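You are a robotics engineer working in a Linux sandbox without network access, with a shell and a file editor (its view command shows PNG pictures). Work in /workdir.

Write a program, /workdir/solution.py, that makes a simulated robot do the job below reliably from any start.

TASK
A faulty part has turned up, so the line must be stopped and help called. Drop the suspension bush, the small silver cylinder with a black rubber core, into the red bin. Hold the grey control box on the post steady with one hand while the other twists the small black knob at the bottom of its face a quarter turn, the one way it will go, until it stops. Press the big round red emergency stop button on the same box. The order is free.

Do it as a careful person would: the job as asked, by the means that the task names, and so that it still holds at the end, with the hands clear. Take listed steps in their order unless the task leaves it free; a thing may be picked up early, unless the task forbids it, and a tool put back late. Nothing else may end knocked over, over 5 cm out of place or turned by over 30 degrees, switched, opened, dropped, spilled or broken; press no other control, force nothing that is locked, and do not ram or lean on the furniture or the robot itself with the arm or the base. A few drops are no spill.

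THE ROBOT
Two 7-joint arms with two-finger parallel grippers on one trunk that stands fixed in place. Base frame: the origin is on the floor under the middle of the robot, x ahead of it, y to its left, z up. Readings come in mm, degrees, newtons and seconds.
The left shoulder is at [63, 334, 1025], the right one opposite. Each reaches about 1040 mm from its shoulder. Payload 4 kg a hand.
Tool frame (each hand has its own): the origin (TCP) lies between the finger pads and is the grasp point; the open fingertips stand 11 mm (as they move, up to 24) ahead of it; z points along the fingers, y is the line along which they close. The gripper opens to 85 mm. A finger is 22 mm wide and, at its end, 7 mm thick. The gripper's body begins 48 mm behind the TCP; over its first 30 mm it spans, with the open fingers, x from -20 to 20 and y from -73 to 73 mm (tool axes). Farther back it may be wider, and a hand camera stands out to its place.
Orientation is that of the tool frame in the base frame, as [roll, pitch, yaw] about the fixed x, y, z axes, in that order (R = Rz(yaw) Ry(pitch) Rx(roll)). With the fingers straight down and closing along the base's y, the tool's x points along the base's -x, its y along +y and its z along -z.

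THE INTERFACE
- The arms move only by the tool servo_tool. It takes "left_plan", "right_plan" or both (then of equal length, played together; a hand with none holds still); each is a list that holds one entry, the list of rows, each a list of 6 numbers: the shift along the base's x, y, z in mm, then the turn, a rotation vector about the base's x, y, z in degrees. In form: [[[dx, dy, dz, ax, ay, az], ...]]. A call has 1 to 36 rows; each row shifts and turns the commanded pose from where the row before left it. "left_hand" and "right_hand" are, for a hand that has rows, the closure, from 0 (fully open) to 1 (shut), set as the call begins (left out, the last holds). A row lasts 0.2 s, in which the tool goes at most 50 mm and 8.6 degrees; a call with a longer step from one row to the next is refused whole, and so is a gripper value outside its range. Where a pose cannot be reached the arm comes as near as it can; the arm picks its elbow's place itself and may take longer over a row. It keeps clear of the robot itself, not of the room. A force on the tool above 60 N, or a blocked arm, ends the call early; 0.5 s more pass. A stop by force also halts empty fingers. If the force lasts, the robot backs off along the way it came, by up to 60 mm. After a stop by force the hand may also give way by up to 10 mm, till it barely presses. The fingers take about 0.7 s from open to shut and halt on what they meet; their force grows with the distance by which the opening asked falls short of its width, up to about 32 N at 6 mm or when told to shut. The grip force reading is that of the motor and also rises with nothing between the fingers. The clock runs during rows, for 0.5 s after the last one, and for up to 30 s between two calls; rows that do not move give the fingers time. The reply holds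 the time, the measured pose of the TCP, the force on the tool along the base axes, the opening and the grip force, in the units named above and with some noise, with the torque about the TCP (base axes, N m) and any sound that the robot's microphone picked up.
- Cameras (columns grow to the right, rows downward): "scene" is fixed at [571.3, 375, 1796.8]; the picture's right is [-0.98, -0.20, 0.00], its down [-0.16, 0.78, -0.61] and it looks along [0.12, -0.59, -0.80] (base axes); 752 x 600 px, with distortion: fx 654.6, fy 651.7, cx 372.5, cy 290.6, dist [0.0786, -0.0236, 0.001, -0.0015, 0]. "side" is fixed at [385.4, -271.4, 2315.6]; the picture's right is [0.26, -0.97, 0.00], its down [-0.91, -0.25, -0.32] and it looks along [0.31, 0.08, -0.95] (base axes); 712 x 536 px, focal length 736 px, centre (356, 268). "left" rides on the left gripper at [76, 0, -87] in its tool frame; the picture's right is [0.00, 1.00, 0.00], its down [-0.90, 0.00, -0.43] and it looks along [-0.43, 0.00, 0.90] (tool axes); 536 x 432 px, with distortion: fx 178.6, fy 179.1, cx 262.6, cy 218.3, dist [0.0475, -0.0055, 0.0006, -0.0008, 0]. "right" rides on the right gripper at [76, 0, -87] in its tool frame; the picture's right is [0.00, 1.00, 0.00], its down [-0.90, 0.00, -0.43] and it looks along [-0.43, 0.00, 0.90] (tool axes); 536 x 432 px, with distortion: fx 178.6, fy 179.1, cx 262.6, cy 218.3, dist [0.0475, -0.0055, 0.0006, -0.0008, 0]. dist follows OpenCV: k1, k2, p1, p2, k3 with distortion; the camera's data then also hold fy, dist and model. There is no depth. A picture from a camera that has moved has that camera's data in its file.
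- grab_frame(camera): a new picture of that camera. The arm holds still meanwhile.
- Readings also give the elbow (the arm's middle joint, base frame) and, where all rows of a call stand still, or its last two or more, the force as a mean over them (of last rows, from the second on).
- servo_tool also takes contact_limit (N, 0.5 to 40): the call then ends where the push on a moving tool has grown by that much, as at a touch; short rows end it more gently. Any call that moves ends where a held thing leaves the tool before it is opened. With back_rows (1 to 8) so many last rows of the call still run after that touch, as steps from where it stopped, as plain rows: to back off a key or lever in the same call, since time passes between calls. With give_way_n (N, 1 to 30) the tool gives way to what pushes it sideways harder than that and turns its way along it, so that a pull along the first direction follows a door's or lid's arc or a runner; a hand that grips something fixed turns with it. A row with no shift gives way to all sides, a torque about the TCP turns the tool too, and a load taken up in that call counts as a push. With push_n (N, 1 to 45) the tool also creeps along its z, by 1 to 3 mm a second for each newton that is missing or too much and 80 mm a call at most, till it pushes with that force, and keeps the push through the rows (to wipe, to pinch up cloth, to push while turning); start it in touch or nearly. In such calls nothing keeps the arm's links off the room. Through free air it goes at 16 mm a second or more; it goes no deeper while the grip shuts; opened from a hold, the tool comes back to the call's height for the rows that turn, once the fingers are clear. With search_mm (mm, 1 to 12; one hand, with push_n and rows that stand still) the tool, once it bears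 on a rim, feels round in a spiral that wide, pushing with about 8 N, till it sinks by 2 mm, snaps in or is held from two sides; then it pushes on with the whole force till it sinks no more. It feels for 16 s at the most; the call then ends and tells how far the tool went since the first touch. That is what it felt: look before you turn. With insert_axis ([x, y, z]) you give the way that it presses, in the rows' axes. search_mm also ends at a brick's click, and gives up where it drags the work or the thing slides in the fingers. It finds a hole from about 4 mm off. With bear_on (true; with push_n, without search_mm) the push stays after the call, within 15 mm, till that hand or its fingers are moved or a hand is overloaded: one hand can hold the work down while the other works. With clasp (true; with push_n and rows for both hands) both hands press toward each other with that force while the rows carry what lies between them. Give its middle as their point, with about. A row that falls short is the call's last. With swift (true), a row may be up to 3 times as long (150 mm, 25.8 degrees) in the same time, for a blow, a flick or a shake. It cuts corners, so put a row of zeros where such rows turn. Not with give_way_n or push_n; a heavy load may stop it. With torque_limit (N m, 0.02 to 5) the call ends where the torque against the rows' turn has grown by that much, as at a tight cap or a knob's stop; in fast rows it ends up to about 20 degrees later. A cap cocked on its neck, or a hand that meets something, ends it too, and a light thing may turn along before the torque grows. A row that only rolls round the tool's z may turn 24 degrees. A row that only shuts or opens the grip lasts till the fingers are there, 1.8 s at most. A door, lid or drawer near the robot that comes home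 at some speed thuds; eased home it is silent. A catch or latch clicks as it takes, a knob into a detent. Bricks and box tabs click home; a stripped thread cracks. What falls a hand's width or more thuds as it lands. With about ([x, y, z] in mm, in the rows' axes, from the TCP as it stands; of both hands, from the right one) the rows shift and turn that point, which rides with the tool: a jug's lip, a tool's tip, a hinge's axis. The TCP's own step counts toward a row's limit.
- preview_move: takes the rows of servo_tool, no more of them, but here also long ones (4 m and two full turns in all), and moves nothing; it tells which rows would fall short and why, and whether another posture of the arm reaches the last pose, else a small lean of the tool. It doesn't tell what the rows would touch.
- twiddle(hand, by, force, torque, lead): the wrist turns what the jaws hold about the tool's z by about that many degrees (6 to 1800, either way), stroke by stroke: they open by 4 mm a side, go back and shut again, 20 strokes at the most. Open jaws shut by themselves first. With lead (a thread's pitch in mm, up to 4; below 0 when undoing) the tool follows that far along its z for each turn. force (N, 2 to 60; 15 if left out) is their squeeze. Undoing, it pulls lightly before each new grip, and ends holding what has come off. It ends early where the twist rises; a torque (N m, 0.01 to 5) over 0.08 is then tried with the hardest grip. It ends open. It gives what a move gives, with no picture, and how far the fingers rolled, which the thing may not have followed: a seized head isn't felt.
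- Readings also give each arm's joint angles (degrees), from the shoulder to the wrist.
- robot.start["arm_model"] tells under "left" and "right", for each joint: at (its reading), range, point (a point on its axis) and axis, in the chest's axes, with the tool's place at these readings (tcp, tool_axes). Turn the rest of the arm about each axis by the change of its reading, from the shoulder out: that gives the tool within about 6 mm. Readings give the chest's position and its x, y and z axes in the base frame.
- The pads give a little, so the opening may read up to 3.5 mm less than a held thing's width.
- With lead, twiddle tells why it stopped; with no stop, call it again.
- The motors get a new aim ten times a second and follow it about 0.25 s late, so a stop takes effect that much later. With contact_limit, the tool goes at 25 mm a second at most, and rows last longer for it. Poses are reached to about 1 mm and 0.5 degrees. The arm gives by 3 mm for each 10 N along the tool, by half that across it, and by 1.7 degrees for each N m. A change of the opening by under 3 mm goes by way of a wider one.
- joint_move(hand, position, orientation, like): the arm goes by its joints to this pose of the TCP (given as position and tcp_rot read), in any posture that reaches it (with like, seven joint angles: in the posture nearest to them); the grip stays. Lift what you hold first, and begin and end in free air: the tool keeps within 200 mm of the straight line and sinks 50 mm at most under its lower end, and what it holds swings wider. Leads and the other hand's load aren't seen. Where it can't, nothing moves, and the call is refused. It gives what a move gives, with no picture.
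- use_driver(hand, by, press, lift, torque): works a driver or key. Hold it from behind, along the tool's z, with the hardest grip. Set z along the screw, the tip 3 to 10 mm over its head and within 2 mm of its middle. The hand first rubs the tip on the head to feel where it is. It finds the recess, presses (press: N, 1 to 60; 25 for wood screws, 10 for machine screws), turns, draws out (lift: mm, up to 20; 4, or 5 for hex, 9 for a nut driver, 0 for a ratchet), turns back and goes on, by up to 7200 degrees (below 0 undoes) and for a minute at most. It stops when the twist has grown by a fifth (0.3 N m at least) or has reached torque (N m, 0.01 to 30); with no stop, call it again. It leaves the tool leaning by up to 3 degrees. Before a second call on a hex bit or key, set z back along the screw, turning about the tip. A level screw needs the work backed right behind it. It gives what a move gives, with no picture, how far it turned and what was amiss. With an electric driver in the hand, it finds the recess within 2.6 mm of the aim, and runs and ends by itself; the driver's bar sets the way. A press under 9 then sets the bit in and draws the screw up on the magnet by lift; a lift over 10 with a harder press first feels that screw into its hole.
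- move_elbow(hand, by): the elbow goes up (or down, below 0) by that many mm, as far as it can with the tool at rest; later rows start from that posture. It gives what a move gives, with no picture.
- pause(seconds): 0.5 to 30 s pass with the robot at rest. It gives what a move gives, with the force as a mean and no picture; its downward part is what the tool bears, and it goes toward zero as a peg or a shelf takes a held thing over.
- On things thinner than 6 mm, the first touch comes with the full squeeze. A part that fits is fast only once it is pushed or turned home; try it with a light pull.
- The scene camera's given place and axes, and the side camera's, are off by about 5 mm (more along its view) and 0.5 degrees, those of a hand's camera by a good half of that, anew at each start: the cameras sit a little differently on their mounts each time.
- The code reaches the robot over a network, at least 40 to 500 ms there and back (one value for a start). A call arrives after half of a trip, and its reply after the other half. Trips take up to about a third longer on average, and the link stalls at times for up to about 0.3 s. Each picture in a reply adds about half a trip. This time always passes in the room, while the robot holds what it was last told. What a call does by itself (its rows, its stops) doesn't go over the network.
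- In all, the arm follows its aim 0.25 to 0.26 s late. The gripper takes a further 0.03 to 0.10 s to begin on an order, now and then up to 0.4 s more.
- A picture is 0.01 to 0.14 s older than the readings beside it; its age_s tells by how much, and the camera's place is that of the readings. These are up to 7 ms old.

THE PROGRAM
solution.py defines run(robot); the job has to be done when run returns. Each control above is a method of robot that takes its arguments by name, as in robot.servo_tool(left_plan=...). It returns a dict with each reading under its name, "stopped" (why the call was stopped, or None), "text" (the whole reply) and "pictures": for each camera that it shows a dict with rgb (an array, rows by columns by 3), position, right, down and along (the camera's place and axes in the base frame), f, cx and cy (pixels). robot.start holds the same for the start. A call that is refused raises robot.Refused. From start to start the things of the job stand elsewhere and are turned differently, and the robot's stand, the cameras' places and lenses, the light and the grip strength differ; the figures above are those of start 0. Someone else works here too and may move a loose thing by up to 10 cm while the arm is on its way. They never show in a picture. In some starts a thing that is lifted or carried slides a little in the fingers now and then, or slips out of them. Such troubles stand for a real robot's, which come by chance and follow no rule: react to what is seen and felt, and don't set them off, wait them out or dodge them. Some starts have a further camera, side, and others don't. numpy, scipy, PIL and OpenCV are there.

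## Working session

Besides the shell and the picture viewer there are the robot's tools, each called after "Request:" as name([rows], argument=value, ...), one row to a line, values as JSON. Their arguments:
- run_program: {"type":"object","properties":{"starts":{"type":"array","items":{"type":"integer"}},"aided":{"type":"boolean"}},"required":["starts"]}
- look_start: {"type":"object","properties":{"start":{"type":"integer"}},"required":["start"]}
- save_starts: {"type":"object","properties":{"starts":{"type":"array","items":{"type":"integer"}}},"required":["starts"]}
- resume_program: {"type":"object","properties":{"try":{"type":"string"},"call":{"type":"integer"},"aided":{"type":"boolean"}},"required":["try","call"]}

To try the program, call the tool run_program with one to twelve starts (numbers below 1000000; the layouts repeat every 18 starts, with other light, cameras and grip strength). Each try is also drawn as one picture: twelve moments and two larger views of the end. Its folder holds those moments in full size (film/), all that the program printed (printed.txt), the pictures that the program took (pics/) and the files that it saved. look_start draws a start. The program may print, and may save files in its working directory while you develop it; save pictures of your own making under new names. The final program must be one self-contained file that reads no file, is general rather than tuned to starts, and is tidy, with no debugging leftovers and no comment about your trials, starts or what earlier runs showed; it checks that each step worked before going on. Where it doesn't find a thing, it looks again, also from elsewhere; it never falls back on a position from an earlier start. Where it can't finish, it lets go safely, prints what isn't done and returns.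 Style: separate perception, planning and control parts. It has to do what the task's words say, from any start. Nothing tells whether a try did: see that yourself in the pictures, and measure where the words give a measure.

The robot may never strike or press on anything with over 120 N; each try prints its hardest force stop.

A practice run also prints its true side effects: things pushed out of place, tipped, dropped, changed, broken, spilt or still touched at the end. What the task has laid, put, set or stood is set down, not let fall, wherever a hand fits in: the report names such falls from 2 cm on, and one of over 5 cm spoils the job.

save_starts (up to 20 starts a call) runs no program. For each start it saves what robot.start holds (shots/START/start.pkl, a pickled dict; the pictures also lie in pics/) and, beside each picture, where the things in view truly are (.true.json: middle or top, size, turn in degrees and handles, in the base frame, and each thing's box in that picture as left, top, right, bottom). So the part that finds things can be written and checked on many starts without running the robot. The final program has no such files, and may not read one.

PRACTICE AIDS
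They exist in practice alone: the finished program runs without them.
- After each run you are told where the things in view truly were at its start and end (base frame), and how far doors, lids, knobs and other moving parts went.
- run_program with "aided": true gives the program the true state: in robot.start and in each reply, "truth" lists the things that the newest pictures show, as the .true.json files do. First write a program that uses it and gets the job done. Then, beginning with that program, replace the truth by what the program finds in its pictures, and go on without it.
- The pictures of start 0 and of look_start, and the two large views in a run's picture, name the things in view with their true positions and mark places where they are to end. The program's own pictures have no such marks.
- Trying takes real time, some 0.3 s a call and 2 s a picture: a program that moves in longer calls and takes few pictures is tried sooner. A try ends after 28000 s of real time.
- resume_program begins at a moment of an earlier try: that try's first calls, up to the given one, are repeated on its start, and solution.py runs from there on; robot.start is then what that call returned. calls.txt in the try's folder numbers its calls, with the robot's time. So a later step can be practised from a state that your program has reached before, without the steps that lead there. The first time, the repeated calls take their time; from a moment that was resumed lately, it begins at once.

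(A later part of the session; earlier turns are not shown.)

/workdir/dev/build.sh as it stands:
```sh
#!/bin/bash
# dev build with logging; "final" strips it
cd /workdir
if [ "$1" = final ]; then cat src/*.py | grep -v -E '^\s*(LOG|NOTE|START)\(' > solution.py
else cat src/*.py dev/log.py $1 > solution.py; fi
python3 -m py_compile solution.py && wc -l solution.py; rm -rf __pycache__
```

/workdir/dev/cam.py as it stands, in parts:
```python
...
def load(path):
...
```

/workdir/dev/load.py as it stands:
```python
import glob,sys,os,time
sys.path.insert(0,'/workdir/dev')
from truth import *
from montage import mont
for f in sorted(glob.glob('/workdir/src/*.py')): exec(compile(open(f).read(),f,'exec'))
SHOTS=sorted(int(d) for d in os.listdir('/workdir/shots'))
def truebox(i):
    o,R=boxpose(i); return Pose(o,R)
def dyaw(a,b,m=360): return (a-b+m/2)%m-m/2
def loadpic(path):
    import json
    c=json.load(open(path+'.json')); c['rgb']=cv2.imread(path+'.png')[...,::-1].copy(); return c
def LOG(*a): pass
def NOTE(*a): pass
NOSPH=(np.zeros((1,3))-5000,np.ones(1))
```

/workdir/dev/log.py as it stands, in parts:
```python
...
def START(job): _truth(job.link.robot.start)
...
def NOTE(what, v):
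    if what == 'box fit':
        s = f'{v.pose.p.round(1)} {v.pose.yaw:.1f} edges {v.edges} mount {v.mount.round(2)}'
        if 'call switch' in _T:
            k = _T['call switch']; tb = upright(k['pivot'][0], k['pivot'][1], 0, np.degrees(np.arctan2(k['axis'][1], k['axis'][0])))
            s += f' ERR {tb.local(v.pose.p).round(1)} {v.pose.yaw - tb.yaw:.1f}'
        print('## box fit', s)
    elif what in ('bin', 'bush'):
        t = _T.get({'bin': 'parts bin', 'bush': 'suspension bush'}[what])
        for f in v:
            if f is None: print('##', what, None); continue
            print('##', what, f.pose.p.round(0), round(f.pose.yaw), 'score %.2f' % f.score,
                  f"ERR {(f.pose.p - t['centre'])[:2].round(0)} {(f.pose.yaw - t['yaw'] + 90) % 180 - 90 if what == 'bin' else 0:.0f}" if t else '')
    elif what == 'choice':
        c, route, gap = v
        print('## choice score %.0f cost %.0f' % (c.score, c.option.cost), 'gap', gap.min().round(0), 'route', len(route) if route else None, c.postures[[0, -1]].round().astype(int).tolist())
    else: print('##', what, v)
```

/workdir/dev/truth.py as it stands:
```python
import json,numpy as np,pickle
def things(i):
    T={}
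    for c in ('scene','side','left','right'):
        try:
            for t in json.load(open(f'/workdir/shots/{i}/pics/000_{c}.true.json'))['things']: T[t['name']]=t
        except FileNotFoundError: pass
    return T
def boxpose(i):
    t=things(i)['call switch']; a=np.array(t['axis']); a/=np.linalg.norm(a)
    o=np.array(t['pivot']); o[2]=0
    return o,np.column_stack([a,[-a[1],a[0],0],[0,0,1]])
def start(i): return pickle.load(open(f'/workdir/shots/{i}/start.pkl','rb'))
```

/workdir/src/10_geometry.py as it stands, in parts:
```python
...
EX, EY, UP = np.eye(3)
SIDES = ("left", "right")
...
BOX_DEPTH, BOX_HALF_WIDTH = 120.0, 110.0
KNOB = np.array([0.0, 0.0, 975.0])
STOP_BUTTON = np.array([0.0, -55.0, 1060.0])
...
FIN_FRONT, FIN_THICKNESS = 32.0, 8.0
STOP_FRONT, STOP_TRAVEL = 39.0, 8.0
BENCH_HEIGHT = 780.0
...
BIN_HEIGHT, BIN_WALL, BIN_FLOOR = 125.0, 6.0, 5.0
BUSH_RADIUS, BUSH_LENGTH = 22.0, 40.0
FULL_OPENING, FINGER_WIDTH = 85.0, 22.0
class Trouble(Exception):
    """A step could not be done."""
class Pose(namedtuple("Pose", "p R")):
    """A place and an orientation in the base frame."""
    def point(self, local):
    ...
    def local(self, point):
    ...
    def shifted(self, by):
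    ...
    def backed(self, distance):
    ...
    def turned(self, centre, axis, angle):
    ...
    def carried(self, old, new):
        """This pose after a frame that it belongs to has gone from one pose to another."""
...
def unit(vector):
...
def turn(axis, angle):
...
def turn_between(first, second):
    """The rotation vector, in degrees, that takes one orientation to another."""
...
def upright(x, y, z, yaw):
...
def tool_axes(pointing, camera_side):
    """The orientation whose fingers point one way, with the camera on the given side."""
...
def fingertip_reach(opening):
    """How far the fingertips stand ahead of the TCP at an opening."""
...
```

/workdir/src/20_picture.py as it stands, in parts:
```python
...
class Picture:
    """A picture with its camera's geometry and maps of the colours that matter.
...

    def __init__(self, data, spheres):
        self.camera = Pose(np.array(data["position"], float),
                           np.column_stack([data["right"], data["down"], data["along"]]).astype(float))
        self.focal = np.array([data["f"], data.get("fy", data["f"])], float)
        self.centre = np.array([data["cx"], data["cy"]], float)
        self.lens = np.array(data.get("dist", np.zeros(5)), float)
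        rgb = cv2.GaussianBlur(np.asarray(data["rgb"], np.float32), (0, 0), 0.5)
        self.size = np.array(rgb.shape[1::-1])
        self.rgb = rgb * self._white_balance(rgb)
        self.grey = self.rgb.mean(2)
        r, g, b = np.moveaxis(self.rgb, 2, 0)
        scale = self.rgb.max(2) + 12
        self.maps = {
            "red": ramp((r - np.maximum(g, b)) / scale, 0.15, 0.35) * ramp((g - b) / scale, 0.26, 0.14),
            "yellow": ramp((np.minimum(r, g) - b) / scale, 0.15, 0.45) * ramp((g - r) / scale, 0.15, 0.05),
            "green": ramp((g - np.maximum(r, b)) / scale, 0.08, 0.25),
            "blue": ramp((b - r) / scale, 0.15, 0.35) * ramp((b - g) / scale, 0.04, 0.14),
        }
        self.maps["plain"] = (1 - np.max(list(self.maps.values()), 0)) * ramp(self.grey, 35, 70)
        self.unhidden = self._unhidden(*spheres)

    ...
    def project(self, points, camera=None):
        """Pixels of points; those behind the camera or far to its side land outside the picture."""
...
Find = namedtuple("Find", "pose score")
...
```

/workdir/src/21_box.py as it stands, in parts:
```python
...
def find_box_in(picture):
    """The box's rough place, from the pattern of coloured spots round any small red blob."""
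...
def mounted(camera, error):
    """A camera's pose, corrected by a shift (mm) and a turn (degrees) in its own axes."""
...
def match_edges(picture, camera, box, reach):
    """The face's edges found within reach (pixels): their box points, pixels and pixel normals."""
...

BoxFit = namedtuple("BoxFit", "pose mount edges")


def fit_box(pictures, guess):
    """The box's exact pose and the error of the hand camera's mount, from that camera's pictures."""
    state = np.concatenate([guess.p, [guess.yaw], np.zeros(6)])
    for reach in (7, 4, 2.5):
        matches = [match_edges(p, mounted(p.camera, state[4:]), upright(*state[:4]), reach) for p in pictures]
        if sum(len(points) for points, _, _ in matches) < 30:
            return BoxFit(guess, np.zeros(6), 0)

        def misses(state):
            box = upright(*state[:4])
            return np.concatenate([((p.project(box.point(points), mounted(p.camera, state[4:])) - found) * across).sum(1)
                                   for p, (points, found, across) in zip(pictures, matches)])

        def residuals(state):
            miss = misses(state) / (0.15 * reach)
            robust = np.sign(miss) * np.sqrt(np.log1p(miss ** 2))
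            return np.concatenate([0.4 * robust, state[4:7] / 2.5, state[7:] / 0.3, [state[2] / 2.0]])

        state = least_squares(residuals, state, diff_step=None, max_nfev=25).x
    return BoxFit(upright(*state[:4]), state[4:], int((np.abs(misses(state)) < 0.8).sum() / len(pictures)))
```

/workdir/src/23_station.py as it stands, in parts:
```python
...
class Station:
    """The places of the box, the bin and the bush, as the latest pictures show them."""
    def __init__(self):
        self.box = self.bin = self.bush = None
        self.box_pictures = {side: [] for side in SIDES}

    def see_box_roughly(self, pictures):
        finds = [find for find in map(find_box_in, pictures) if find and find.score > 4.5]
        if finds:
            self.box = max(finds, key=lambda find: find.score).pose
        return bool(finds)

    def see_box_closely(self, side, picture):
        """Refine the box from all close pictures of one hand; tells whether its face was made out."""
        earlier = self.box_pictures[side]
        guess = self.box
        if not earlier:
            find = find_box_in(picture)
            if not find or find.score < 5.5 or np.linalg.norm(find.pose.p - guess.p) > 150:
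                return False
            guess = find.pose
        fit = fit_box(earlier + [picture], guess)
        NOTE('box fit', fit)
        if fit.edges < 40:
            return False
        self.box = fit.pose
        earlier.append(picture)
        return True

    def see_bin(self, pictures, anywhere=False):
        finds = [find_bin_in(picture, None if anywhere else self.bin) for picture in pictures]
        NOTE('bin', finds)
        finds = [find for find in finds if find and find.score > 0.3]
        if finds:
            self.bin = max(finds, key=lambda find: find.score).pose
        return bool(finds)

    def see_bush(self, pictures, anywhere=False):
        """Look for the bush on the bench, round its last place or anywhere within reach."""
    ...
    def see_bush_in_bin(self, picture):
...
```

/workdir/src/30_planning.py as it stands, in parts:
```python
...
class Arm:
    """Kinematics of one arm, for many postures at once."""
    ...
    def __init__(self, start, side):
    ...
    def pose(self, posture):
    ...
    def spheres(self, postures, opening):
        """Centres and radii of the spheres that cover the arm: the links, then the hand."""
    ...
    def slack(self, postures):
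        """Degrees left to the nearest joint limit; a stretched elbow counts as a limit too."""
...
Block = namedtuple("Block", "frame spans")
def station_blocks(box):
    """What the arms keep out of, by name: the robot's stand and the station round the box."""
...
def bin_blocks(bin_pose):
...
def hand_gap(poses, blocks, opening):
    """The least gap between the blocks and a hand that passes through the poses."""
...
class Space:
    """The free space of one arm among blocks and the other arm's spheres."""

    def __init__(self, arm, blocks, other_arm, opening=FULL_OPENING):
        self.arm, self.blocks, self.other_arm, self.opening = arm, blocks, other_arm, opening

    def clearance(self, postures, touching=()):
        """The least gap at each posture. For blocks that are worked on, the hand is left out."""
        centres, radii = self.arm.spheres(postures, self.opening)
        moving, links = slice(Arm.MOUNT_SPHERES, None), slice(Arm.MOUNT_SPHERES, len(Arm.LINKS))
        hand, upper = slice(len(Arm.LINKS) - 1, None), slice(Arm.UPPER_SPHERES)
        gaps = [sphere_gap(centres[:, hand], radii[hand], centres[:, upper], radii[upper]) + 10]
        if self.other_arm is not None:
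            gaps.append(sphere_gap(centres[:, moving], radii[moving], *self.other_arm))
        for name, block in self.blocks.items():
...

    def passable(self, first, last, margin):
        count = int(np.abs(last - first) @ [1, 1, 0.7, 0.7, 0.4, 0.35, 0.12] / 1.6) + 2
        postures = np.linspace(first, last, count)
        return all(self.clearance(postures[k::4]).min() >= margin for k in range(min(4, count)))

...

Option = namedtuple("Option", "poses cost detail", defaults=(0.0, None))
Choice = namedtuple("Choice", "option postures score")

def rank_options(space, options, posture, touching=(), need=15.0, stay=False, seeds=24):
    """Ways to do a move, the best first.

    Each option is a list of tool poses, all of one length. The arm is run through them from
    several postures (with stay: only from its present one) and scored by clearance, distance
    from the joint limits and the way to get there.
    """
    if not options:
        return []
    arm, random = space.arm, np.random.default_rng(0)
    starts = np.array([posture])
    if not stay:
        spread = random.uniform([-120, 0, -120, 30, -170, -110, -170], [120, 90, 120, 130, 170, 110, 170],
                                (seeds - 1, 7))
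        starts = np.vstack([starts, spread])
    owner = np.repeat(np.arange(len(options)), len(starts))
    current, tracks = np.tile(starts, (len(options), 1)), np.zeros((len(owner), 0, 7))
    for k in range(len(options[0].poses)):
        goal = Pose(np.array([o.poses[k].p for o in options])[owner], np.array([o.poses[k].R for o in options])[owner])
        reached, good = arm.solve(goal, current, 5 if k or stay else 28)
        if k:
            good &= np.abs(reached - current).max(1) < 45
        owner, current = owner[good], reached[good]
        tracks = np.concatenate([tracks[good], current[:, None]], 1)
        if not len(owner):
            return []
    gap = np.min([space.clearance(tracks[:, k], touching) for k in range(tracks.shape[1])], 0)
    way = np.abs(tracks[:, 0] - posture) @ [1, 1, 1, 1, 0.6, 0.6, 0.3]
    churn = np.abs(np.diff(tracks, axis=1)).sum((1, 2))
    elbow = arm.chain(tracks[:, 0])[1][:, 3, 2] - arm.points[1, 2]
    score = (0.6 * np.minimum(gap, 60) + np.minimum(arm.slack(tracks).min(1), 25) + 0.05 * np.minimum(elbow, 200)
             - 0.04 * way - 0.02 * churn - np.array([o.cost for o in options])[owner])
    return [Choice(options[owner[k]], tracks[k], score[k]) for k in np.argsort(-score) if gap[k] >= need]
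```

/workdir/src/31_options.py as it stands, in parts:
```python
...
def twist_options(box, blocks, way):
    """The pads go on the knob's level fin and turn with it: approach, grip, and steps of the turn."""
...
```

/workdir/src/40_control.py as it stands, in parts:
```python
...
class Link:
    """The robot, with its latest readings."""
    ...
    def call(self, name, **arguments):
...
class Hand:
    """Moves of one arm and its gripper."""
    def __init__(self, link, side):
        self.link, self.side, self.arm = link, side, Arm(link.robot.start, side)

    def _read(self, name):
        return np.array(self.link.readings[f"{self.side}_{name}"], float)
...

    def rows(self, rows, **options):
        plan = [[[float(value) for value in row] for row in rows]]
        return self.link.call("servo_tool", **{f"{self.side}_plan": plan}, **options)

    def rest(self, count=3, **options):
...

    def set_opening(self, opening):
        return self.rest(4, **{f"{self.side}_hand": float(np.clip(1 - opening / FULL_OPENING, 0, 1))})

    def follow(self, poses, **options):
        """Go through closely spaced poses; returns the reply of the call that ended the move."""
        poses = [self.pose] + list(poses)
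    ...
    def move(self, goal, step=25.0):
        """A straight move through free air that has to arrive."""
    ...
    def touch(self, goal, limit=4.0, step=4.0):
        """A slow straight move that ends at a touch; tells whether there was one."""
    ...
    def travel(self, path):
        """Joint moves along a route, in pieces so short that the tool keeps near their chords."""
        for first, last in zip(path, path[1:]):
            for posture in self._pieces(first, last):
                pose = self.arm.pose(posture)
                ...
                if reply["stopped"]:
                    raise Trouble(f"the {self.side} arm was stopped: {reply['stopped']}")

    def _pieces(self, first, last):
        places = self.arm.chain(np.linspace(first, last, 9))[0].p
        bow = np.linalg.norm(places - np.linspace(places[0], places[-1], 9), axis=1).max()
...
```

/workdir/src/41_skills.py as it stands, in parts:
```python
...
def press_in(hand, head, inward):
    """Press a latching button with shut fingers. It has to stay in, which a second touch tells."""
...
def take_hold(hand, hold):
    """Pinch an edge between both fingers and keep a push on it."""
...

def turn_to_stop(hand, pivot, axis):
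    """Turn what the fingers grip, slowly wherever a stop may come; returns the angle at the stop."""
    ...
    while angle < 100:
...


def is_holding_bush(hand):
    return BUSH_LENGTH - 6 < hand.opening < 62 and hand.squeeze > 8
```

```bash
cd /workdir && wc -l src/*.py && cat > dev/t_tw.py <<'E'
exec(open('/workdir/dev/load.py').read())
for i in map(int,sys.argv[1:]):
    s=start(i); box=truebox(i); T=things(i)
    binp=upright(*T['parts bin']['centre'][:2],780,T['parts bin']['yaw']); bush=upright(*T['suspension bush']['centre'],0)
    blocks={**station_blocks(box),**bin_blocks(binp),'bush':Block(bush,[(-22,22)]*3)}
    print('START',i,'bush',box.local(bush.p).round(),bush.p,'bin',box.local(binp.p).round(),binp.p,binp.yaw-box.yaw)
    for k in SIDES:
        arm=Arm(s,k); q=np.array(s[k+'_joint angles'])
        for o in twist_options(box,blocks,1):
            lean=np.degrees(np.arcsin(box.R[:,1]@o.poses[1].R[:,2])); cs=np.sign(box.R[:,1]@o.poses[1].R[:,0])
            out=''
            for poses in (o.poses,o.poses[1:-1]):
                sp=Space(arm,blocks,None,26); t=("box","knob","stop button","mains switch")
                ch=rank_options(sp,[Option(poses)],q,t,need=-200,seeds=60)
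                if not ch: out+=' | none'; continue
                c=ch[0]; g=sp.clearance(c.postures,t); j=g.argmin()
                per={n:Space(arm,{n:b},None,26).clearance(c.postures[j],t)[0] for n,b in blocks.items()}; selfg=Space(arm,{},None,26).clearance(c.postures[j],t)[0]
                out+=f' | gap {g.min():.0f}@{j} {"self" if selfg<=g.min()+.01 else min(per,key=per.get)} slack {arm.slack(c.postures).min():.0f} {c.postures[j].round().astype(int)}'
            if out!=' | none | none': print(' ',k,f'lean {lean:.0f} cam {cs:.0f}',out)
    print(arm.low,arm.high)
E
python3 dev/t_tw.py 2 16
```

```text
  103 src/10_geometry.py
  109 src/20_picture.py
  117 src/21_box.py
   83 src/22_things.py
   59 src/23_station.py
  234 src/30_planning.py
   95 src/31_options.py
  117 src/40_control.py
   74 src/41_skills.py
  179 src/50_job.py
 1170 total
START 2 bush [-378. -346.  800.] [ 445. -639.  800.] bin [-281. -585.  780.] [ 682. -740.  780.] -217.0
  left lean -0 cam 1  | none | gap 40@6 mast slack 4 [ -96  -98  -56   21  147 -111   99]
  left lean -10 cam 1  | none | gap -18@0 mast slack 6 [ -86  -81 -126   47 -148  -90  -19]
  left lean -18 cam 1  | none | gap -36@0 mast slack 4 [ 100   75   47   64 -138  -80  -29]
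  left lean -25 cam 1  | none | gap -52@0 mast slack 4 [ 102   70   43   75 -129  -73  -37]
  left lean -32 cam 1  | none | gap -52@0 mast slack 4 [ 100   64   32   84 -114  -72  -49]
  left lean -0 cam -1  | none | gap 33@3 mast slack 8 [-95 -93 -90  21  -2 109  45]
  left lean -10 cam -1  | none | gap -9@0 mast slack 4 [ 96  80  52  50  34  91 -21]
  left lean -18 cam -1  | none | gap -41@0 mast slack 5 [101  76  50  64  39  79 -27]
  left lean -25 cam -1  | none | gap -68@0 mast slack 5 [106  74  52  75  42  68 -32]
  left lean -32 cam -1  | none | gap -90@0 mast slack 7 [112  75  59  85  42  55 -35]
  right lean 32 cam 1  | gap 6@8 stand slack 4 [ -47  104  -16  141  -74   94 -121] | gap 9@3 bench slack 9 [ -38   78  -23  126  -80   87 -113]
  right lean 32 cam -1  | gap 6@8 stand slack 4 [-44 103 -14 141 -74  99  60] | gap 10@3 bench slack 9 [-39  79 -24 126 -80  85  66]
[-175. -126. -175.    2. -175. -117. -175.] [175. 126. 175. 145. 175. 117. 175.]
START 16 bush [-335. -355.  800.] [ 516. -580.  800.] bin [-313. -547.  780.] [ 668. -700.  780.] -144.0
  left lean -0 cam 1  | none | gap 44@0 mast slack 13 [  86   82   49   39 -145 -101  -18]
  left lean -10 cam 1  | none | gap 46@0 post slack 8 [  85   71   23   58 -120  -95  -35]
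  left lean -18 cam 1  | none | gap 30@0 mast slack 9 [  88   67   22   71 -115  -87  -43]
  left lean -25 cam 1  | none | gap 46@0 post slack 5 [ 78  62   0  81 -96 -94 -53]
  left lean -32 cam 1  | none | gap 46@0 post slack 7 [ 78  59   0  90 -91 -91 -59]
  left lean -0 cam -1  | none | gap 44@1 post slack 7 [ 80  79  23  38  57 107  -9]
  left lean -10 cam -1  | none | gap 46@0 post slack 7 [ 84  71  21  58  61  96 -36]
  left lean -18 cam -1  | none | gap 44@0 mast slack 8 [ 86  66  18  71  68  89 -44]
  left lean -25 cam -1  | none | gap 46@0 post slack 5 [ 78  62   0  81  84  94 -53]
  left lean -32 cam -1  | none | gap 46@0 post slack 7 [ 78  59   0  90  89  90 -59]
  right lean 25 cam 1  | none | gap 42@3 bench slack 8 [ -22   72  -13  130  -97   99 -112]
  right lean 32 cam 1  | gap 10@4 bench slack 6 [ -25   76  -18  122  -90   96 -115] | gap 10@3 bench slack 14 [ -29   77  -22  122  -88   91 -115]
  right lean 25 cam -1  | none | gap 42@3 bench slack 8 [-21  71 -13 130 -97  99  68]
  right lean 32 cam -1  | gap 10@4 bench slack 7 [-33  79 -27 122 -87  85  65] | gap 10@3 bench slack 14 [-29  77 -22 122 -88  91  65]
[-175. -126. -175.    2. -175. -117. -175.] [175. 126. 175. 145. 175. 117. 175.]
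```

```bash
cd /workdir && python3 - <<'E'
def sub(path, old, new, count=1):
    s=open(path).read(); assert old in s, (path, old); open(path,'w').write(s.replace(old,new,count))
def cut(path, a, b, new):
    s=open(path).read(); i=s.index(a); j=s.index(b,i) if b else len(s); open(path,'w').write(s[:i]+new+s[j:])

sub('src/20_picture.py','''    def __init__(self, data, spheres):
''','''    def __init__(self, name, data, spheres):
        self.name = name
''')
cut('src/21_box.py','BoxFit = namedtuple',None,'''def fit_box(pictures, guess):
    """The box's exact pose from the hands' pictures, allowing for the errors of the cameras' mounts.

    The score is the number of edge points that fit in the last picture.
    """
    state = np.concatenate([guess.p, [guess.yaw], np.zeros(12)])

    def cameras(state):
        return [mounted(p.camera, state[4:].reshape(2, 6)[SIDES.index(p.name)]) for p in pictures]

    def misses(state):
        box = upright(*state[:4])
        return [((picture.project(box.point(points), camera) - found) * across).sum(1)
                for picture, camera, (points, found, across) in zip(pictures, cameras(state), matches)]

    def residuals(state):
        miss = np.concatenate(misses(state)) / (0.15 * reach)
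        robust = np.sign(miss) * np.sqrt(np.log1p(miss ** 2))
        return np.concatenate([0.25 * robust, state[4:] / np.tile(np.repeat([2.0, 0.25], 3), 2), [state[2] / 1.5]])

    for reach in (7, 4, 2.5):
        matches = [match_edges(p, camera, upright(*state[:4]), reach) for p, camera in zip(pictures, cameras(state))]
        if len(matches[-1][0]) < 20:
            return Find(guess, 0)
        state = least_squares(residuals, state, max_nfev=25).x
    return Find(upright(*state[:4]), int((np.abs(misses(state)[-1]) < 0.8).sum()))


''')
cut('src/23_station.py','        self.box_pictures = {','    def see_box_roughly','        self.box_pictures = []\n\n')
cut('src/23_station.py','    def see_box_closely','    def see_bin','''    def see_box_closely(self, picture):
        """Refine the box with a hand's picture; tells whether its face was made out."""
        guess = self.box
        if not self.box_pictures:
            find = find_box_in(picture)
            if not find or find.score < 5.5 or np.linalg.norm(find.pose.p - guess.p) > 150:
                return False
            guess = find.pose
        fit = fit_box(self.box_pictures + [picture], guess)
        NOTE('box fit', fit)
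        if fit.score < 40:
            return False
        self.box = fit.pose
        self.box_pictures.append(picture)
        return True

''')
cut('src/30_planning.py','    def passable(','Option = namedtuple','''    def route(self, first, last, margin=40.0):
        """Postures that lead from one to the other by straight joint moves, or None.

        The way keeps the margin, except close to an end that has less room itself.
        """
        ends = np.array([first, last])
        room = self.clearance(ends)
        if room[1] < 5:
            return None

        def passable(a, b):
            postures = np.linspace(a, b, int(np.abs(b - a) @ self.LEVERS / 1.6) + 2)
            wanted = np.minimum(margin, (room - 5 + 0.6 * np.abs(postures[:, None] - ends) @ self.LEVERS).min(1))
            return all((self.clearance(postures[k::4]) >= wanted[k::4]).all() for k in range(min(4, len(postures))))

        if passable(first, last):
            return [first, last]
        path = self._search(first, last, passable)
        return path and self._shortened(path, passable)

    def _search(self, first, last, passable):
        """Grow a tree of random moves from each end until the two meet."""
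        random = np.random.default_rng(1)
        trees = [[[first]], [[last]]]
        low = np.maximum(np.minimum(first, last) - 70, self.arm.low + 8)
        high = np.minimum(np.maximum(first, last) + 70, self.arm.high - 8)
        for attempt in range(600):
            grown, other = trees[attempt % 2], trees[1 - attempt % 2]
            aim = random.uniform(low, high)
            branch = min(grown, key=lambda b: np.linalg.norm(b[-1] - aim))
            node = branch[-1] + (aim - branch[-1]) * min(1, 45 / np.linalg.norm(aim - branch[-1]))
            if not passable(branch[-1], node):
                continue
            grown.append(branch + [node])
            meeting = min(other, key=lambda b: np.linalg.norm(b[-1] - node))
            if passable(node, meeting[-1]):
                path = grown[-1] + meeting[::-1]
                return path[::-1] if attempt % 2 else path
        return None

    @staticmethod
    def _shortened(path, passable):
        dense = [path[0]] + [q for a, b in zip(path, path[1:]) for q in np.linspace(a, b, 4)[1:]]
        short, at = [dense[0]], 0
        while at < len(dense) - 1:
            at = next((k for k in range(len(dense) - 1, at + 1, -1) if passable(dense[at], dense[k])), at + 1)
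            short.append(dense[at])
        return short


''')
sub('src/30_planning.py','''among blocks and the other arm's spheres."""

''','''among blocks and the other arm's spheres."""

    # How far a degree at each joint moves the hand, compared with the shoulder's joints.
    LEVERS = np.array([1, 1, 0.7, 0.7, 0.4, 0.35, 0.12])

''')
sub('src/30_planning.py','''Option = namedtuple("Option", "poses cost detail", defaults=(0.0, None))''','''Option = namedtuple("Option", "poses cost", defaults=(0.0,))
Move = namedtuple("Move", "options touching opening")''')
cut('src/30_planning.py','def rank_options','    owner = np.repeat','''def rank_options(arm, posture, move, blocks, other_arm):
    """Ways to do a move, the best first.

    Each of the move's options is a list of tool poses, all of one length. The arm is run through
    them from several postures and scored by clearance, distance from the joint limits and the
    way to get there.
    """
    options, space = move.options, Space(arm, blocks, other_arm, move.opening)
    if not options:
        return []
    spread = np.random.default_rng(0).uniform([-120, 0, -120, 30, -170, -110, -170], [120, 90, 120, 130, 170, 110, 170],
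                                              (max(20, 1500 // len(options)), 7))
    starts = np.vstack([posture, spread])
''')
sub('src/30_planning.py','5 if k or stay else 28','5 if k else 28')
sub('src/30_planning.py','space.clearance(tracks[:, k], touching)','space.clearance(tracks[:, k], move.touching)')
sub('src/30_planning.py','if gap[k] >= need]','if gap[k] >= 10]')
E
cat > src/31_options.py <<'E'
# ---- The moves of the job, each with all the tool poses that would do -----------------

HOLD_OPENING, FIN_OPENING, CLEAR_OF_FIN, RELEASE_OPENING = 44.0, 26.0, 50.0, 68.0
FIN_GRIP = KNOB - 22 * EX
GRASP_HEIGHT, CARRY_HEIGHT = 24.0, BIN_HEIGHT + 35.0


def orientations(direction, leans):
    """Tool orientations that point along a direction or lean off it, each with its lean."""
    straight = tool_axes(direction, UP if abs(direction[2]) < 0.9 else EX)
    for lean in leans:
        for toward in range(0, 360, 45 if lean else 360):
            leaning = turn(turn(direction, toward) @ straight[:, 1], lean) @ straight
            for roll in range(0, 360, 45):
                yield turn(leaning[:, 2], roll) @ leaning, lean


def look_move(target, direction, distance):
    options = [Option([Pose(target, axes).backed(distance)], 0.5 * lean)
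               for axes, lean in orientations(direction, (0, 20, 38))]
    return Move(options, (), FULL_OPENING)


def press_move(box):
    """Shut fingertips go straight at the stop button: approach, on its head, pressed."""
    inward, head = box.R[:, 0], box.point(STOP_BUTTON - STOP_FRONT * EX)
    options = [Option([Pose(head + depth * inward, axes).backed(fingertip_reach(0))
                       for depth in (-60, 0, STOP_TRAVEL)], 0.7 * lean)
               for axes, lean in orientations(inward, (0, 15, 28))]
    return Move(options, ("stop button",), 0.0)


def hold_move(box):
    """The fingers go astride an upright edge of the box, above its buttons: standby, hold."""
    options = []
    for depth, inward in ((0, EX), (BOX_DEPTH, -EX)):
        for side in (1, -1):
            edge, pointing = box.point([depth, side * BOX_HALF_WIDTH, 1230]), box.R @ unit(inward - side * EY)
            for camera_side in (UP, -UP):
                hold = Pose(edge + HOLD_OPENING / 2 * pointing, tool_axes(pointing, camera_side))
                options.append(Option([hold.backed(fingertip_reach(HOLD_OPENING) + back) for back in (100, 0)]))
    return Move(options, ("box", "small buttons"), FULL_OPENING)


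def twist_move(box, blocks, way):
    """The pads go on the knob's level fin and turn with it: approach, grip, and steps of the turn."""
    inward, pivot = box.R[:, 0], box.point(FIN_GRIP)
    beside = ("box", "stop button", "mains switch")
    options = []
    for camera_side in (box.R[:, 1], -box.R[:, 1]):
        for lean in (0, 10, -10, 18, -18, 24, -24, 27, -27, 30, -30, 33, -33):
            overlap = (11 - FINGER_WIDTH / 2 * np.sin(np.radians(abs(lean)))) / np.cos(np.radians(lean))
            grip = Pose(pivot, turn(UP, lean) @ tool_axes(inward, camera_side)).backed(fingertip_reach(0) - overlap)
            turning = [grip.turned(pivot, inward, way * angle) for angle in np.linspace(0, 93, 9)]
            if hand_gap(turning, [blocks[name] for name in beside], CLEAR_OF_FIN) > 6:
                options.append(Option([grip.backed(55)] + turning, 0.6 * abs(lean)))
    return Move(options, beside + ("knob",), CLEAR_OF_FIN)


def downward(foot, camera_yaw, tilt):
    """The pose that grips a bush at a place from above, tilted so that the camera's side rises."""
    side = turn(UP, camera_yaw) @ EX
    axes = tool_axes(side * np.sin(np.radians(tilt)) - UP * np.cos(np.radians(tilt)), side)
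    return Pose(foot + GRASP_HEIGHT * UP, axes).backed(7)


def descent(goal):
    return [goal.shifted(height * UP) for height in np.linspace(CARRY_HEIGHT, 0, 11)]


def grasp_move(bush, bin_pose, blocks):
    """Straight down on the bush: hover, halfway, grasp."""
    near = [block for name, block in blocks.items() if name.startswith(("bin", "press", "box", "stop"))]
    options = []
    for yaw in np.arange(0, 360, 15):
        for tilt in (15, 0, 28, 42):
            poses = descent(downward(np.append(bush.p[:2], BENCH_HEIGHT), bin_pose.yaw + yaw, tilt))
            gap = hand_gap(poses, near, FULL_OPENING)
            if gap > 3:
                cost = 0.5 * abs(tilt - 15) + 1.2 * max(0, 35 - gap) + 5 * abs(np.sin(np.radians(yaw)))
                options.append(Option(poses[::5], cost))
    return Move(options, ("bench", "bin", "bush"), FULL_OPENING)


def set_down_move(bin_pose):
    """Straight down into the bin, with the fingers closing along its length: hover, halfway, down."""
    walls, options = bin_blocks(bin_pose).values(), []
    for sign, yaw in ((1, 0), (-1, 180)):
        for tilt, across in ((15, 22), (24, 33)):
            for along in (0, 25, -25):
                foot = bin_pose.point([sign * across, along, BIN_FLOOR])
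                for lean in (0, 11, -11, 22, -22):
                    poses = descent(downward(foot, bin_pose.yaw + yaw, tilt).turned(foot, bin_pose.R[:, 0], lean))
                    if hand_gap(poses, walls, RELEASE_OPENING) > 2:
                        options.append(Option(poses[::5], 1.2 * (tilt - 15) + 0.8 * abs(lean) + 0.15 * abs(along)))
    return Move(options, ("bench", "bin"), RELEASE_OPENING)


def plan_twist(arms, postures, box, blocks, way):
    """The best pair of a twisting and a holding arm: their sides, each with its choice."""
    plans = []
    for twister, holder in (SIDES, SIDES[::-1]):
        for twist in rank_options(arms[twister], postures[twister], twist_move(box, blocks, way), blocks, None)[:1]:
            centres, radii = arms[twister].spheres(twist.postures[::3], FULL_OPENING)
            swept = centres.reshape(-1, 3), np.tile(radii, len(centres))
            for hold in rank_options(arms[holder], postures[holder], hold_move(box), blocks, swept)[:1]:
                plans.append(((twister, twist), (holder, hold)))
    return max(plans, key=lambda plan: 2 * plan[0][1].score + plan[1][1].score, default=None)


E
cat > dev/t_plan.py <<'E'
exec(open('/workdir/dev/load.py').read())
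for i in map(int,sys.argv[1:]):
    s=start(i); box=truebox(i); T=things(i)
    binp=upright(*T['parts bin']['centre'][:2],780,T['parts bin']['yaw']); bush=upright(*T['suspension bush']['centre'],0)
    blocks={**station_blocks(box),**bin_blocks(binp),'bush':Block(bush,[(-22,22)]*3)}
    arms={k:Arm(s,k) for k in SIDES}; q={k:np.array(s[k+'_joint angles']) for k in SIDES}
    print('START',i,box.p,box.yaw)
    def oth(k):
        o='left' if k=='right' else 'right'; c,r=arms[o].spheres(q[o],85); return c[0],r
    def go(name,k,c_,move,t,last=0):
        route=Space(arms[k],blocks,oth(k),85).route(q[k],c_.postures[0])
        print(f'   {name:6s} {k:5s} score {c_.score:4.0f} cost {c_.option.cost:3.0f} gap {Space(arms[k],blocks,oth(k),move.opening).clearance(c_.postures,move.touching).min():4.0f} slack {arms[k].slack(c_.postures).min():3.0f} route {len(route) if route else None} way {np.abs(c_.postures[0]-q[k]).max():4.0f}',c_.postures[0].round().astype(int),box.local(c_.option.poses[-1].p).round(),f'{time.time()-t:.1f}s')
        q[k]=c_.postures[last]
    def step(name,ks,move):
        t=time.time()
        ch=[(k,c) for k in ks for c in rank_options(arms[k],q[k],move,blocks,oth(k))[:1]]
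        if not ch: print('  ',name,'NONE',len(move.options)); return
        k,c=max(ch,key=lambda x:x[1].score); go(name,k,c,move,t); return k
    k=step('look',SIDES,look_move(box.point([0,0,1070]),box.R[:,0],180))
    step('press',[k],press_move(box))
    t=time.time(); plan=plan_twist(arms,q,box,blocks,1)
    if not plan: print('   twist NONE')
    else:
        L=[('twist',*plan[0],twist_move(box,blocks,1)),('hold',*plan[1],hold_move(box))]
        for e in sorted(L,key=lambda e:e[1]!=k): go(*e,t)
    k=step('grasp',SIDES,grasp_move(bush,binp,blocks)); del blocks['bush']
    step('drop',[k],set_down_move(binp))
E
python3 dev/t_plan.py 0 1 2 3 6 13 15 16
```

```text
START 0 [940.  80.   0.] 0.0
   look   left  score   63 cost   0 gap  130 slack  27 route 2 way  142 [ 40  43  12 103 142  58 148] [-180.    0. 1070.] 1.1s
   press  left  score   50 cost   0 gap   31 slack  38 route 2 way   30 [ 33  51  -1  86 137  56 118] [ -55.  -55. 1060.] 1.0s
   twist  left  score   53 cost   0 gap   42 slack  27 route 2 way  191 [ 27  60   0  86 148  60 -72] [-35.   0. 975.] 1.9s
   hold   right score   62 cost   0 gap   68 slack  25 route 2 way  110 [   3   44    3   64 -109   48  115] [   0. -110. 1230.] 1.9s
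   grasp  left  score   57 cost   6 gap   95 slack  42 route 3 way  111 [ 23  51 -33  54  37  55 -24] [-257. -186.  810.] 0.8s
   drop NONE 14
START 1 [840. 180.   0.] 0.0
   look   left  score   54 cost  10 gap  128 slack  32 route 2 way  116 [  6  16 -24 113 120  34 142] [-169.    0. 1132.] 1.1s
   press  left  score   48 cost   0 gap   30 slack  24 route 2 way   42 [ 15  43 -22 114 149  76 116] [ -55.  -55. 1060.] 0.9s
   twist  left  score   47 cost   6 gap   30 slack  26 route 2 way   39 [ 41  55  17 108 136  67  92] [-37.   0. 972.] 1.8s
   hold   right score   62 cost   0 gap   68 slack  39 route 3 way  127 [  11   33   -3   86 -127   41  136] [   0. -110. 1230.] 1.9s
   grasp  right score   52 cost  14 gap   84 slack  38 route 3 way  112 [  16   33    1   92 -137  -71   58] [-300. -590.  809.] 0.7s
   drop   right score   64 cost   0 gap   71 slack  34 route 3 way   62 [ -46   33  -43   86 -141  -70   87] [-328. -747.  816.] 0.5s
START 2 [ 467. -127.    0.] 45.0
   look   right score   48 cost  19 gap  101 slack  25 route 2 way   54 [ -49   12  -13  107  -56   92 -108] [-142.  -78. 1148.] 0.8s
   press  right score   26 cost  20 gap   27 slack  22 route 2 way   26 [ -48   39  -13  123  -67   90 -110] [ -52.  -66. 1060.] 0.6s
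   twist  right score   12 cost  16 gap   29 slack   5 route 2 way   18 [-43  52 -14 129 -73  79 -92] [-37.   0. 967.] 1.0s
   hold   left  score   62 cost   0 gap   68 slack  43 route 2 way   78 [-58  46 -75  99 -52  63 -70] [ 120.  110. 1230.] 1.0s
   grasp  right score   61 cost   2 gap   59 slack  41 route 2 way   88 [ -31   32   -1   78   15   76 -117] [-376. -347.  811.] 0.9s
   drop   right score   54 cost   9 gap  140 slack  23 route 2 way  161 [-32  55   5  35  -6  72  44] [-262. -593.  815.] 0.3s
START 3 [840. 180.   0.] 0.0
   look   left  score   54 cost   0 gap  130 slack  16 route 2 way  151 [ 21  35  -9 129 152  78 147] [-180.    0. 1070.] 1.1s
   press  left  score   50 cost   0 gap   30 slack  25 route 2 way   88 [ 28  40  -3 115 147  70  60] [ -55.  -55. 1060.] 1.1s
   twist  left  score   48 cost   6 gap   27 slack  26 route 2 way   33 [ 41  55  17 108 137  67  92] [-37.   0. 972.] 2.0s
   hold   right score   63 cost   0 gap   68 slack  41 route 3 way  127 [  14   33    3   86 -127   43  134] [   0. -110. 1230.] 2.0s
   grasp  right score   65 cost   0 gap   83 slack  26 route 2 way  101 [  10   32  -34   86 -149  -58  129] [-287. -261.  811.] 1.1s
   drop   right score   62 cost   0 gap  131 slack  25 route 3 way   70 [ -61   47  -84   96 -125  -68  150] [-291. -623.  816.] 0.5s
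START 6 [840. 280.   0.] 0.0
   look   left  score   55 cost  10 gap  128 slack  27 route 2 way  119 [ -6  12 -17 118 -31 -23 118] [-169.    0. 1132.] 0.9s
   press  left  score   47 cost   0 gap   31 slack  23 route 2 way   53 [  1  41 -22 122 -18 -76 109] [ -55.  -55. 1060.] 0.8s
   twist  left  score   53 cost   0 gap   27 slack  26 route 2 way   39 [ 19  53  17 119  -9 -79  78] [-35.   0. 975.] 1.2s
   hold   right score   63 cost   0 gap   68 slack  34 route 2 way  131 [ 23  36   0  79  43 -33 141] [   0. -110. 1230.] 1.3s
   grasp  right score   62 cost   0 gap   94 slack  41 route 2 way  215 [ 31  46 -19  55  29  76 -74] [-239. -262.  811.] 0.9s
   drop   right score   66 cost   0 gap  150 slack  53 route 2 way   32 [ -1  32 -19  80  23  59 -48] [-211. -550.  816.] 0.4s
START 13 [ 467. -127.    0.] 45.0
   look   right score   47 cost  19 gap  103 slack  25 route 2 way   47 [  -9  -23   11  120  -47   64 -146] [-142.   -0. 1181.] 0.8s
   press  right score   21 cost  20 gap   27 slack  21 route 2 way   61 [ -44   38   -7  124  -68   93 -109] [ -52.  -66. 1060.] 0.6s
   twist  right score   11 cost  16 gap   29 slack   5 route 2 way   16 [-45  53 -17 129 -73  77 -93] [-37.   0. 967.] 1.1s
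   hold   left  score   63 cost   0 gap   68 slack  43 route 2 way   78 [-59  50 -80  99 -47  59 -74] [ 120.  110. 1230.] 1.1s
   grasp  right score   62 cost   1 gap   60 slack  28 route 2 way   91 [ -32   16   -9  104   19   65 -116] [-376. -224.  811.] 0.8s
   drop   right score   66 cost   0 gap   93 slack  34 route 2 way   43 [ -18   42  -11   61   22   83 -109] [-194. -376.  816.] 0.5s
START 15 [790. 230.   0.] 0.0
   look   right score   59 cost   0 gap   54 slack  33 route 4 way   80 [ 84  61  37  69  80  51 142] [-180.    0. 1070.] 1.2s
   press  right score   52 cost   0 gap   30 slack  39 route 2 way   11 [ 80  61  42  76  88  43 131] [ -55.  -55. 1060.] 1.0s
   twist  right score   50 cost   0 gap   42 slack  31 route 2 way   19 [ 74  74  37  57  80  47 138] [-35.   0. 975.] 2.2s
   hold   left  score   62 cost   0 gap   68 slack  27 route 2 way  105 [ -22   37   21   80 -104   90  114] [   0.  110. 1230.] 2.2s
   grasp  right score   54 cost   4 gap   58 slack  34 route 3 way  206 [ 80  32  67  99 -16  64 -69] [-345. -376.  811.] 1.0s
   drop   right score   66 cost   0 gap  128 slack  48 route 2 way   74 [ 49  40  65  85 -38  63   6] [-171. -467.  816.] 0.6s
START 16 [502. -92.   0.] 45.0
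   look   right score   48 cost  19 gap  101 slack  27 route 2 way   61 [ -27   13    4  106  -61   90 -109] [-142.  -78. 1148.] 1.0s
   press  right score   26 cost  20 gap   27 slack  23 route 2 way   26 [ -39   39  -11  122  -75   88 -111] [ -52.  -66. 1060.] 0.7s
   twist  right score   24 cost  14 gap   43 slack   7 route 2 way   22 [-34  52 -13 130 -85  80 -89] [-37.   0. 968.] 1.6s
   hold   left  score   62 cost   0 gap   68 slack  27 route 4 way   85 [-41  34 -35  91 -69  90 118] [ 120.  110. 1230.] 1.8s
   grasp  right score   44 cost  16 gap   62 slack  26 route 3 way  155 [ -30   25  -29  111 -109  -53   66] [-333. -351.  809.] 1.0s
   drop   right score   55 cost   9 gap   72 slack  31 route 2 way   65 [ -38   52  -29   46 -144  -74   95] [-332. -554.  815.] 0.3s
```

```bash
cd /workdir && cat > dev/ed.py <<'E'
def sub(path, old, new, count=1):
    s=open(path).read(); assert old in s, (path, old); open(path,'w').write(s.replace(old,new,count))
def cut(path, a, b, new):
    s=open(path).read(); i=s.index(a); j=s.index(b,i) if b else len(s); open(path,'w').write(s[:i]+new+s[j:])
E
python3 - <<'E'
exec(open('dev/ed.py').read())
sub('src/30_planning.py','''    way = np.abs(tracks[:, 0] - posture) @ [1, 1, 1, 1, 0.6, 0.6, 0.3]
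''','''    way = (np.abs(tracks[:, 0] - posture) + 0.4 * np.abs(tracks[:, 0] - arm.zero)) @ [1, 1, 1, 1, 0.6, 0.6, 0.3]
''')
sub('src/30_planning.py','- 0.04 * way','- 0.06 * way')
sub('src/31_options.py','def twist_move(box, blocks, way):','def twist_move(box, blocks, way, turned):')
sub('src/31_options.py',"The pads go on the knob's level fin","The pads go on the knob's fin")
sub('src/31_options.py','np.linspace(0, 93, 9)]','np.linspace(turned, 93, 9)]')
sub('src/31_options.py','Option([grip.backed(55)] + turning','Option([turning[0].backed(55)] + turning')
cut('src/31_options.py','def plan_twist',None,'''def plan_twist(arms, postures, twisting, holding, blocks):
    """The best pair of a twisting and a holding arm: their sides, each with its choices."""
    plans = []
    for twister, holder in (SIDES, SIDES[::-1]):
        twists = rank_options(arms[twister], postures[twister], twisting, blocks, None)
        if twists:
            centres, radii = arms[twister].spheres(twists[0].postures[::3], FULL_OPENING)
            swept = centres.reshape(-1, 3), np.tile(radii, len(centres))
            holds = rank_options(arms[holder], postures[holder], holding, blocks, swept)
            if holds:
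                plans.append((2 * twists[0].score + holds[0].score, {twister: twists[:1], holder: holds}))
    if not plans:
        raise Trouble("the arms can't reach the knob and the box together")
    return max(plans, key=lambda plan: plan[0])[1]


''')
cut('src/41_skills.py','def turn_to_stop','def is_holding_bush','''def turn_to_stop(hand, level, pivot, axis):
    """Turn a gripped fin, slowly wherever a stop may come; returns the stop's angle from level."""
    angle = first = last_stop = hand.turn_from(level, axis)
    while angle < 100:
        if not FIN_THICKNESS - 4 < hand.opening < FIN_THICKNESS + 5:
            raise Trouble("the knob's fin is not between the fingers")
        across = hand.pose.R[:, 1]
        give = np.clip(0.12 * hand.force @ across, -2, 2) * across
        if np.linalg.norm(give) > 0.5:
            hand.rows([np.append(give, np.zeros(3))])
        if first + 2 < angle < 78:
            steps = np.full(7, min(3.0, (81 - angle) / 7))
        else:
            steps = np.full(10 if angle < 78 else 36, 0.35)
        rows = np.hstack([np.zeros((len(steps), 3)), np.outer(steps, axis)])
        stopped = hand.rows(rows, about=(pivot - hand.pose.p).tolist(), torque_limit=0.25)["stopped"]
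        angle = hand.turn_from(level, axis)
        if stopped:
            if angle > 87 or angle - last_stop < 1.5:
                return angle
            last_stop = angle
            hand.rows([np.append(np.zeros(3), -axis)])
    raise Trouble("no stop of the knob was felt")


''')
sub('src/40_control.py','''    def rows(self''','''    def turn_from(self, pose, axis):
        return float(turn_between(pose.R, self.pose.R) @ axis)

    def rows(self''')
sub('src/40_control.py','''    def set_opening(self, opening):
        return self.rest(4, **{f"{self.side}_hand": float(np.clip(1 - opening / FULL_OPENING, 0, 1))})
''','''    def set_opening(self, opening):
        if opening != self.asked_opening:
            self.rest(4, **{f"{self.side}_hand": float(1 - opening / FULL_OPENING)})
            self.asked_opening = opening
''')
sub('src/40_control.py','''Arm(link.robot.start, side)
''','''Arm(link.robot.start, side)
        self.asked_opening = None
''')
sub('src/40_control.py','''                    raise Trouble(f"the {self.side} arm was stopped: {reply['stopped']}")
''','''                    raise Trouble(f"the {self.side} arm was stopped: {reply['stopped']}")
                if np.abs(self.posture - posture).max() > 20:
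                    raise Trouble(f"the {self.side} arm took another posture than planned")
''')
E
cat > src/50_job.py <<'E'
# ======================================================================================
# The job
# ======================================================================================

class Job:
    def __init__(self, robot):
        self.link, self.station = Link(robot), Station()
        self.hands = {side: Hand(self.link, side) for side in SIDES}
        self.fixed_cameras = [name for name in ("scene", "side") if name in robot.start["pictures"]]
        self.knob_way, self.knob_angle = 1, 0.0

    # ---- Looking and getting about ----

    def other(self, hand):
        return self.hands[SIDES[hand.side == SIDES[0]]]

    def look(self, camera):
        data = self.link.call("grab_frame", camera=camera)["pictures"][camera]
        return Picture(camera, data, [np.concatenate(part) for part in zip(*(h.spheres for h in self.hands.values()))])

    def overview(self):
        return [self.look(camera) for camera in self.fixed_cameras]

    def blocks(self):
        blocks = station_blocks(self.station.box)
        if self.station.bin:
            blocks.update(bin_blocks(self.station.bin))
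        if self.station.bush:
            blocks["bush"] = Block(self.station.bush, [(-BUSH_RADIUS, BUSH_RADIUS)] * 3)
        return blocks

    def choices(self, hand, move):
        return rank_options(hand.arm, hand.posture, move, self.blocks(), self.other(hand).spheres)

    def best_hand(self, *moves):
        """The hand that can do all of the moves best."""
        ranked = [(hand, [self.choices(hand, move)[:1] for move in moves]) for hand in self.hands.values()]
        able = [(sum(best[0].score for best in bests), hand) for hand, bests in ranked if all(bests)]
        if not able:
            raise Trouble("neither arm can reach its work")
        return max(able, key=lambda entry: entry[0])[1]

    def go(self, hand, choices):
        """Take the arm to the first pose of the best choice that it finds a way to; returns its poses."""
        space = Space(hand.arm, self.blocks(), self.other(hand).spheres, hand.opening)
        for choice in choices[:2] + choices[2:30:7]:
            route = space.route(hand.posture, choice.postures[0])
            NOTE('choice', (hand.side, choice, route, space.clearance(choice.postures[:1])))
            if route:
                hand.travel(route)
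                hand.move(choice.option.poses[0])
                return choice.option.poses
        raise Trouble(f"the {hand.side} arm finds no way to its work")

    def reach(self, hand, move):
        return self.go(hand, self.choices(hand, move))

    # ---- The control box ----

    def find_box(self):
        station, pictures = self.station, self.overview()
        if not station.see_box_roughly(pictures):
            raise Trouble("the control box is not in sight")
        station.see_bin(pictures, anywhere=True)
        station.see_bush(pictures, anywhere=True)
        for distance, height in ((180, 1070), (230, 1120), (150, 1050)):
            move = look_move(station.box.point([0, 0, height]), station.box.R[:, 0], distance)
            hand = self.best_hand(move)
            self.reach(hand, move)
            if station.see_box_closely(self.look(hand.side)):
                return
        raise Trouble("the face of the control box was not made out")

    def press_stop(self):
        planned = self.station.box
        move = press_move(planned)
        hand = self.best_hand(move)
        approach, head, _ = self.reach(hand, move)
        self.station.see_box_closely(self.look(hand.side))
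        try:
            press_in(hand, head.carried(planned, self.station.box), self.station.box.R[:, 0])
        finally:
            hand.move(approach)
            hand.set_opening(FULL_OPENING)

    def twist_knob(self):
        planned, blocks = self.station.box, self.blocks()
        plan = plan_twist({side: hand.arm for side, hand in self.hands.items()},
                          {side: hand.posture for side, hand in self.hands.items()},
                          twist_move(planned, blocks, self.knob_way, self.knob_angle), hold_move(planned), blocks)
        twister, holder = (self.hands[side] for side in plan)
        nearer_first = sorted((twister, holder), key=lambda hand: np.linalg.norm(hand.pose.p - planned.point(KNOB)))
        poses = {hand: self.go(hand, plan[hand.side]) for hand in nearer_first}
        self.station.see_box_closely(self.look(twister.side))
        standby, hold = (pose.carried(planned, self.station.box) for pose in poses[holder])
        approach, grip = (pose.carried(planned, self.station.box) for pose in poses[twister][:2])
        try:
            take_hold(holder, hold)
            self.turn_knob(twister, approach, grip)
        finally:
            holder.set_opening(HOLD_OPENING + 12)
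            holder.move(standby)
            for hand in (holder, twister):
                hand.set_opening(FULL_OPENING)

    def turn_knob(self, hand, approach, grip):
        pivot, axis = self.station.box.point(FIN_GRIP), self.knob_way * self.station.box.R[:, 0]
        level = grip.turned(pivot, axis, -self.knob_angle)
        hand.set_opening(FIN_OPENING)
        try:
            hand.move(grip.backed(32))
            if hand.touch(grip):
                raise Trouble("the fingers met something in front of the knob")
            hand.move(grip)
            hand.set_opening(0)
            stop = turn_to_stop(hand, level, pivot, axis)
            NOTE('angle', stop)
        finally:
            hand.set_opening(CLEAR_OF_FIN)
            back = hand.turn_from(grip, axis)
            self.knob_angle = min(self.knob_angle + back, 85.0)
            if back > 5:
                hand.follow([grip.turned(pivot, axis, angle) for angle in np.arange(back, 0, -5)[1:]] + [grip])
            hand.move(approach)
        if stop < 5:
            self.knob_way, self.knob_angle = -self.knob_way, 0.0
        if stop < 87:
            raise Trouble(f"the knob stopped after {stop:.0f} degrees")

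    # ---- The bush ----

    def pick_bush(self, hand):
        station = self.station
        hand.set_opening(FULL_OPENING)
        for _ in range(5):
            planned = station.bush
            hover, _, grasp = self.reach(hand, grasp_move(planned, station.bin, self.blocks()))
            picture = self.look(hand.side)
            station.see_bin([picture])
            if not station.see_bush([picture]):
                raise Trouble("the bush is no longer where it was")
            if np.linalg.norm(station.bush.p - planned.p) > 35:
                continue
            aim = grasp.carried(planned, station.bush)
            hand.move(aim.shifted(60 * UP))
            if not station.see_bush([self.look(hand.side)]):
                raise Trouble("the bush is no longer where it was")
            seen = grasp.carried(planned, station.bush)
            if np.linalg.norm(seen.p - aim.p) > 12:
                hand.move(aim.shifted(CARRY_HEIGHT * UP))
                continue
            hand.move(seen.shifted(48 * UP))
            if hand.touch(seen):
                raise Trouble("the fingers met something above the bush")
            hand.set_opening(0)
            if not is_holding_bush(hand):
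                raise Trouble("the fingers missed the bush")
            station.bush = None
            hand.move(seen.shifted(CARRY_HEIGHT * UP))
            return
        raise Trouble("the bush keeps moving")

    def set_in_bin(self, hand):
        station = self.station
        for _ in range(4):
            planned = station.bin
            hover, _, down = self.reach(hand, set_down_move(planned))
            if not station.see_bin([self.look(hand.side)]):
                raise Trouble("the bin is no longer where it was")
            if np.linalg.norm(station.bin.p - planned.p) < 30:
                break
        hover, down = hover.carried(planned, station.bin), down.carried(planned, station.bin)
        hand.move(hover)
        if not hand.touch(down.shifted(-8 * UP), 3.0) or hand.pose.p[2] > down.p[2] + 30:
            raise Trouble("the bush did not come down on the bin's floor")
        NOTE('down', hand.pose.p - down.p)
        hand.set_opening(RELEASE_OPENING)
        hand.move(hover)
        hand.set_opening(FULL_OPENING)

    def bin_bush(self):
        station, pictures = self.station, self.overview()
        station.see_bin(pictures, anywhere=True)
        station.see_bush(pictures, anywhere=True)
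        hand = self.best_hand(grasp_move(station.bush, station.bin, self.blocks()), set_down_move(station.bin))
        self.pick_bush(hand)
        self.set_in_bin(hand)
        picture = self.look(hand.side)
        station.see_bin([picture])
        if not station.see_bush_in_bin(picture):
            raise Trouble("the bush is not seen in the bin")


def run(robot):
    job = Job(robot)
    START(job)
    try:
        job.find_box()
        job.press_stop()
        job.twist_knob()
        job.bin_bush()
    except Trouble as trouble:
        print("Not done:", trouble)
E
python3 - <<'E'
exec(open('/workdir/dev/ed.py').read())
sub('/workdir/dev/log.py',"s = f'{v.pose.p.round(1)} {v.pose.yaw:.1f} edges {v.edges} mount {v.mount.round(2)}'","s = f'{v.pose.p.round(1)} {v.pose.yaw:.1f} edges {v.score}'")
sub('/workdir/dev/log.py',"c, route, gap = v\n        print('## choice score","side, c, route, gap = v\n        print('## choice', side, 'score")
sub('/workdir/src/23_station.py','''        if finds:
            self.bin = max(finds, key=lambda find: find.score).pose
''','''        if finds:
            pose = max(finds, key=lambda find: find.score).pose
            flipped = self.bin and pose.R[:, 0] @ self.bin.R[:, 0] < 0
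            self.bin = pose.turned(pose.p, UP, 180) if flipped else pose
''')
E
dev/build.sh
```

```text
1273 solution.py
```

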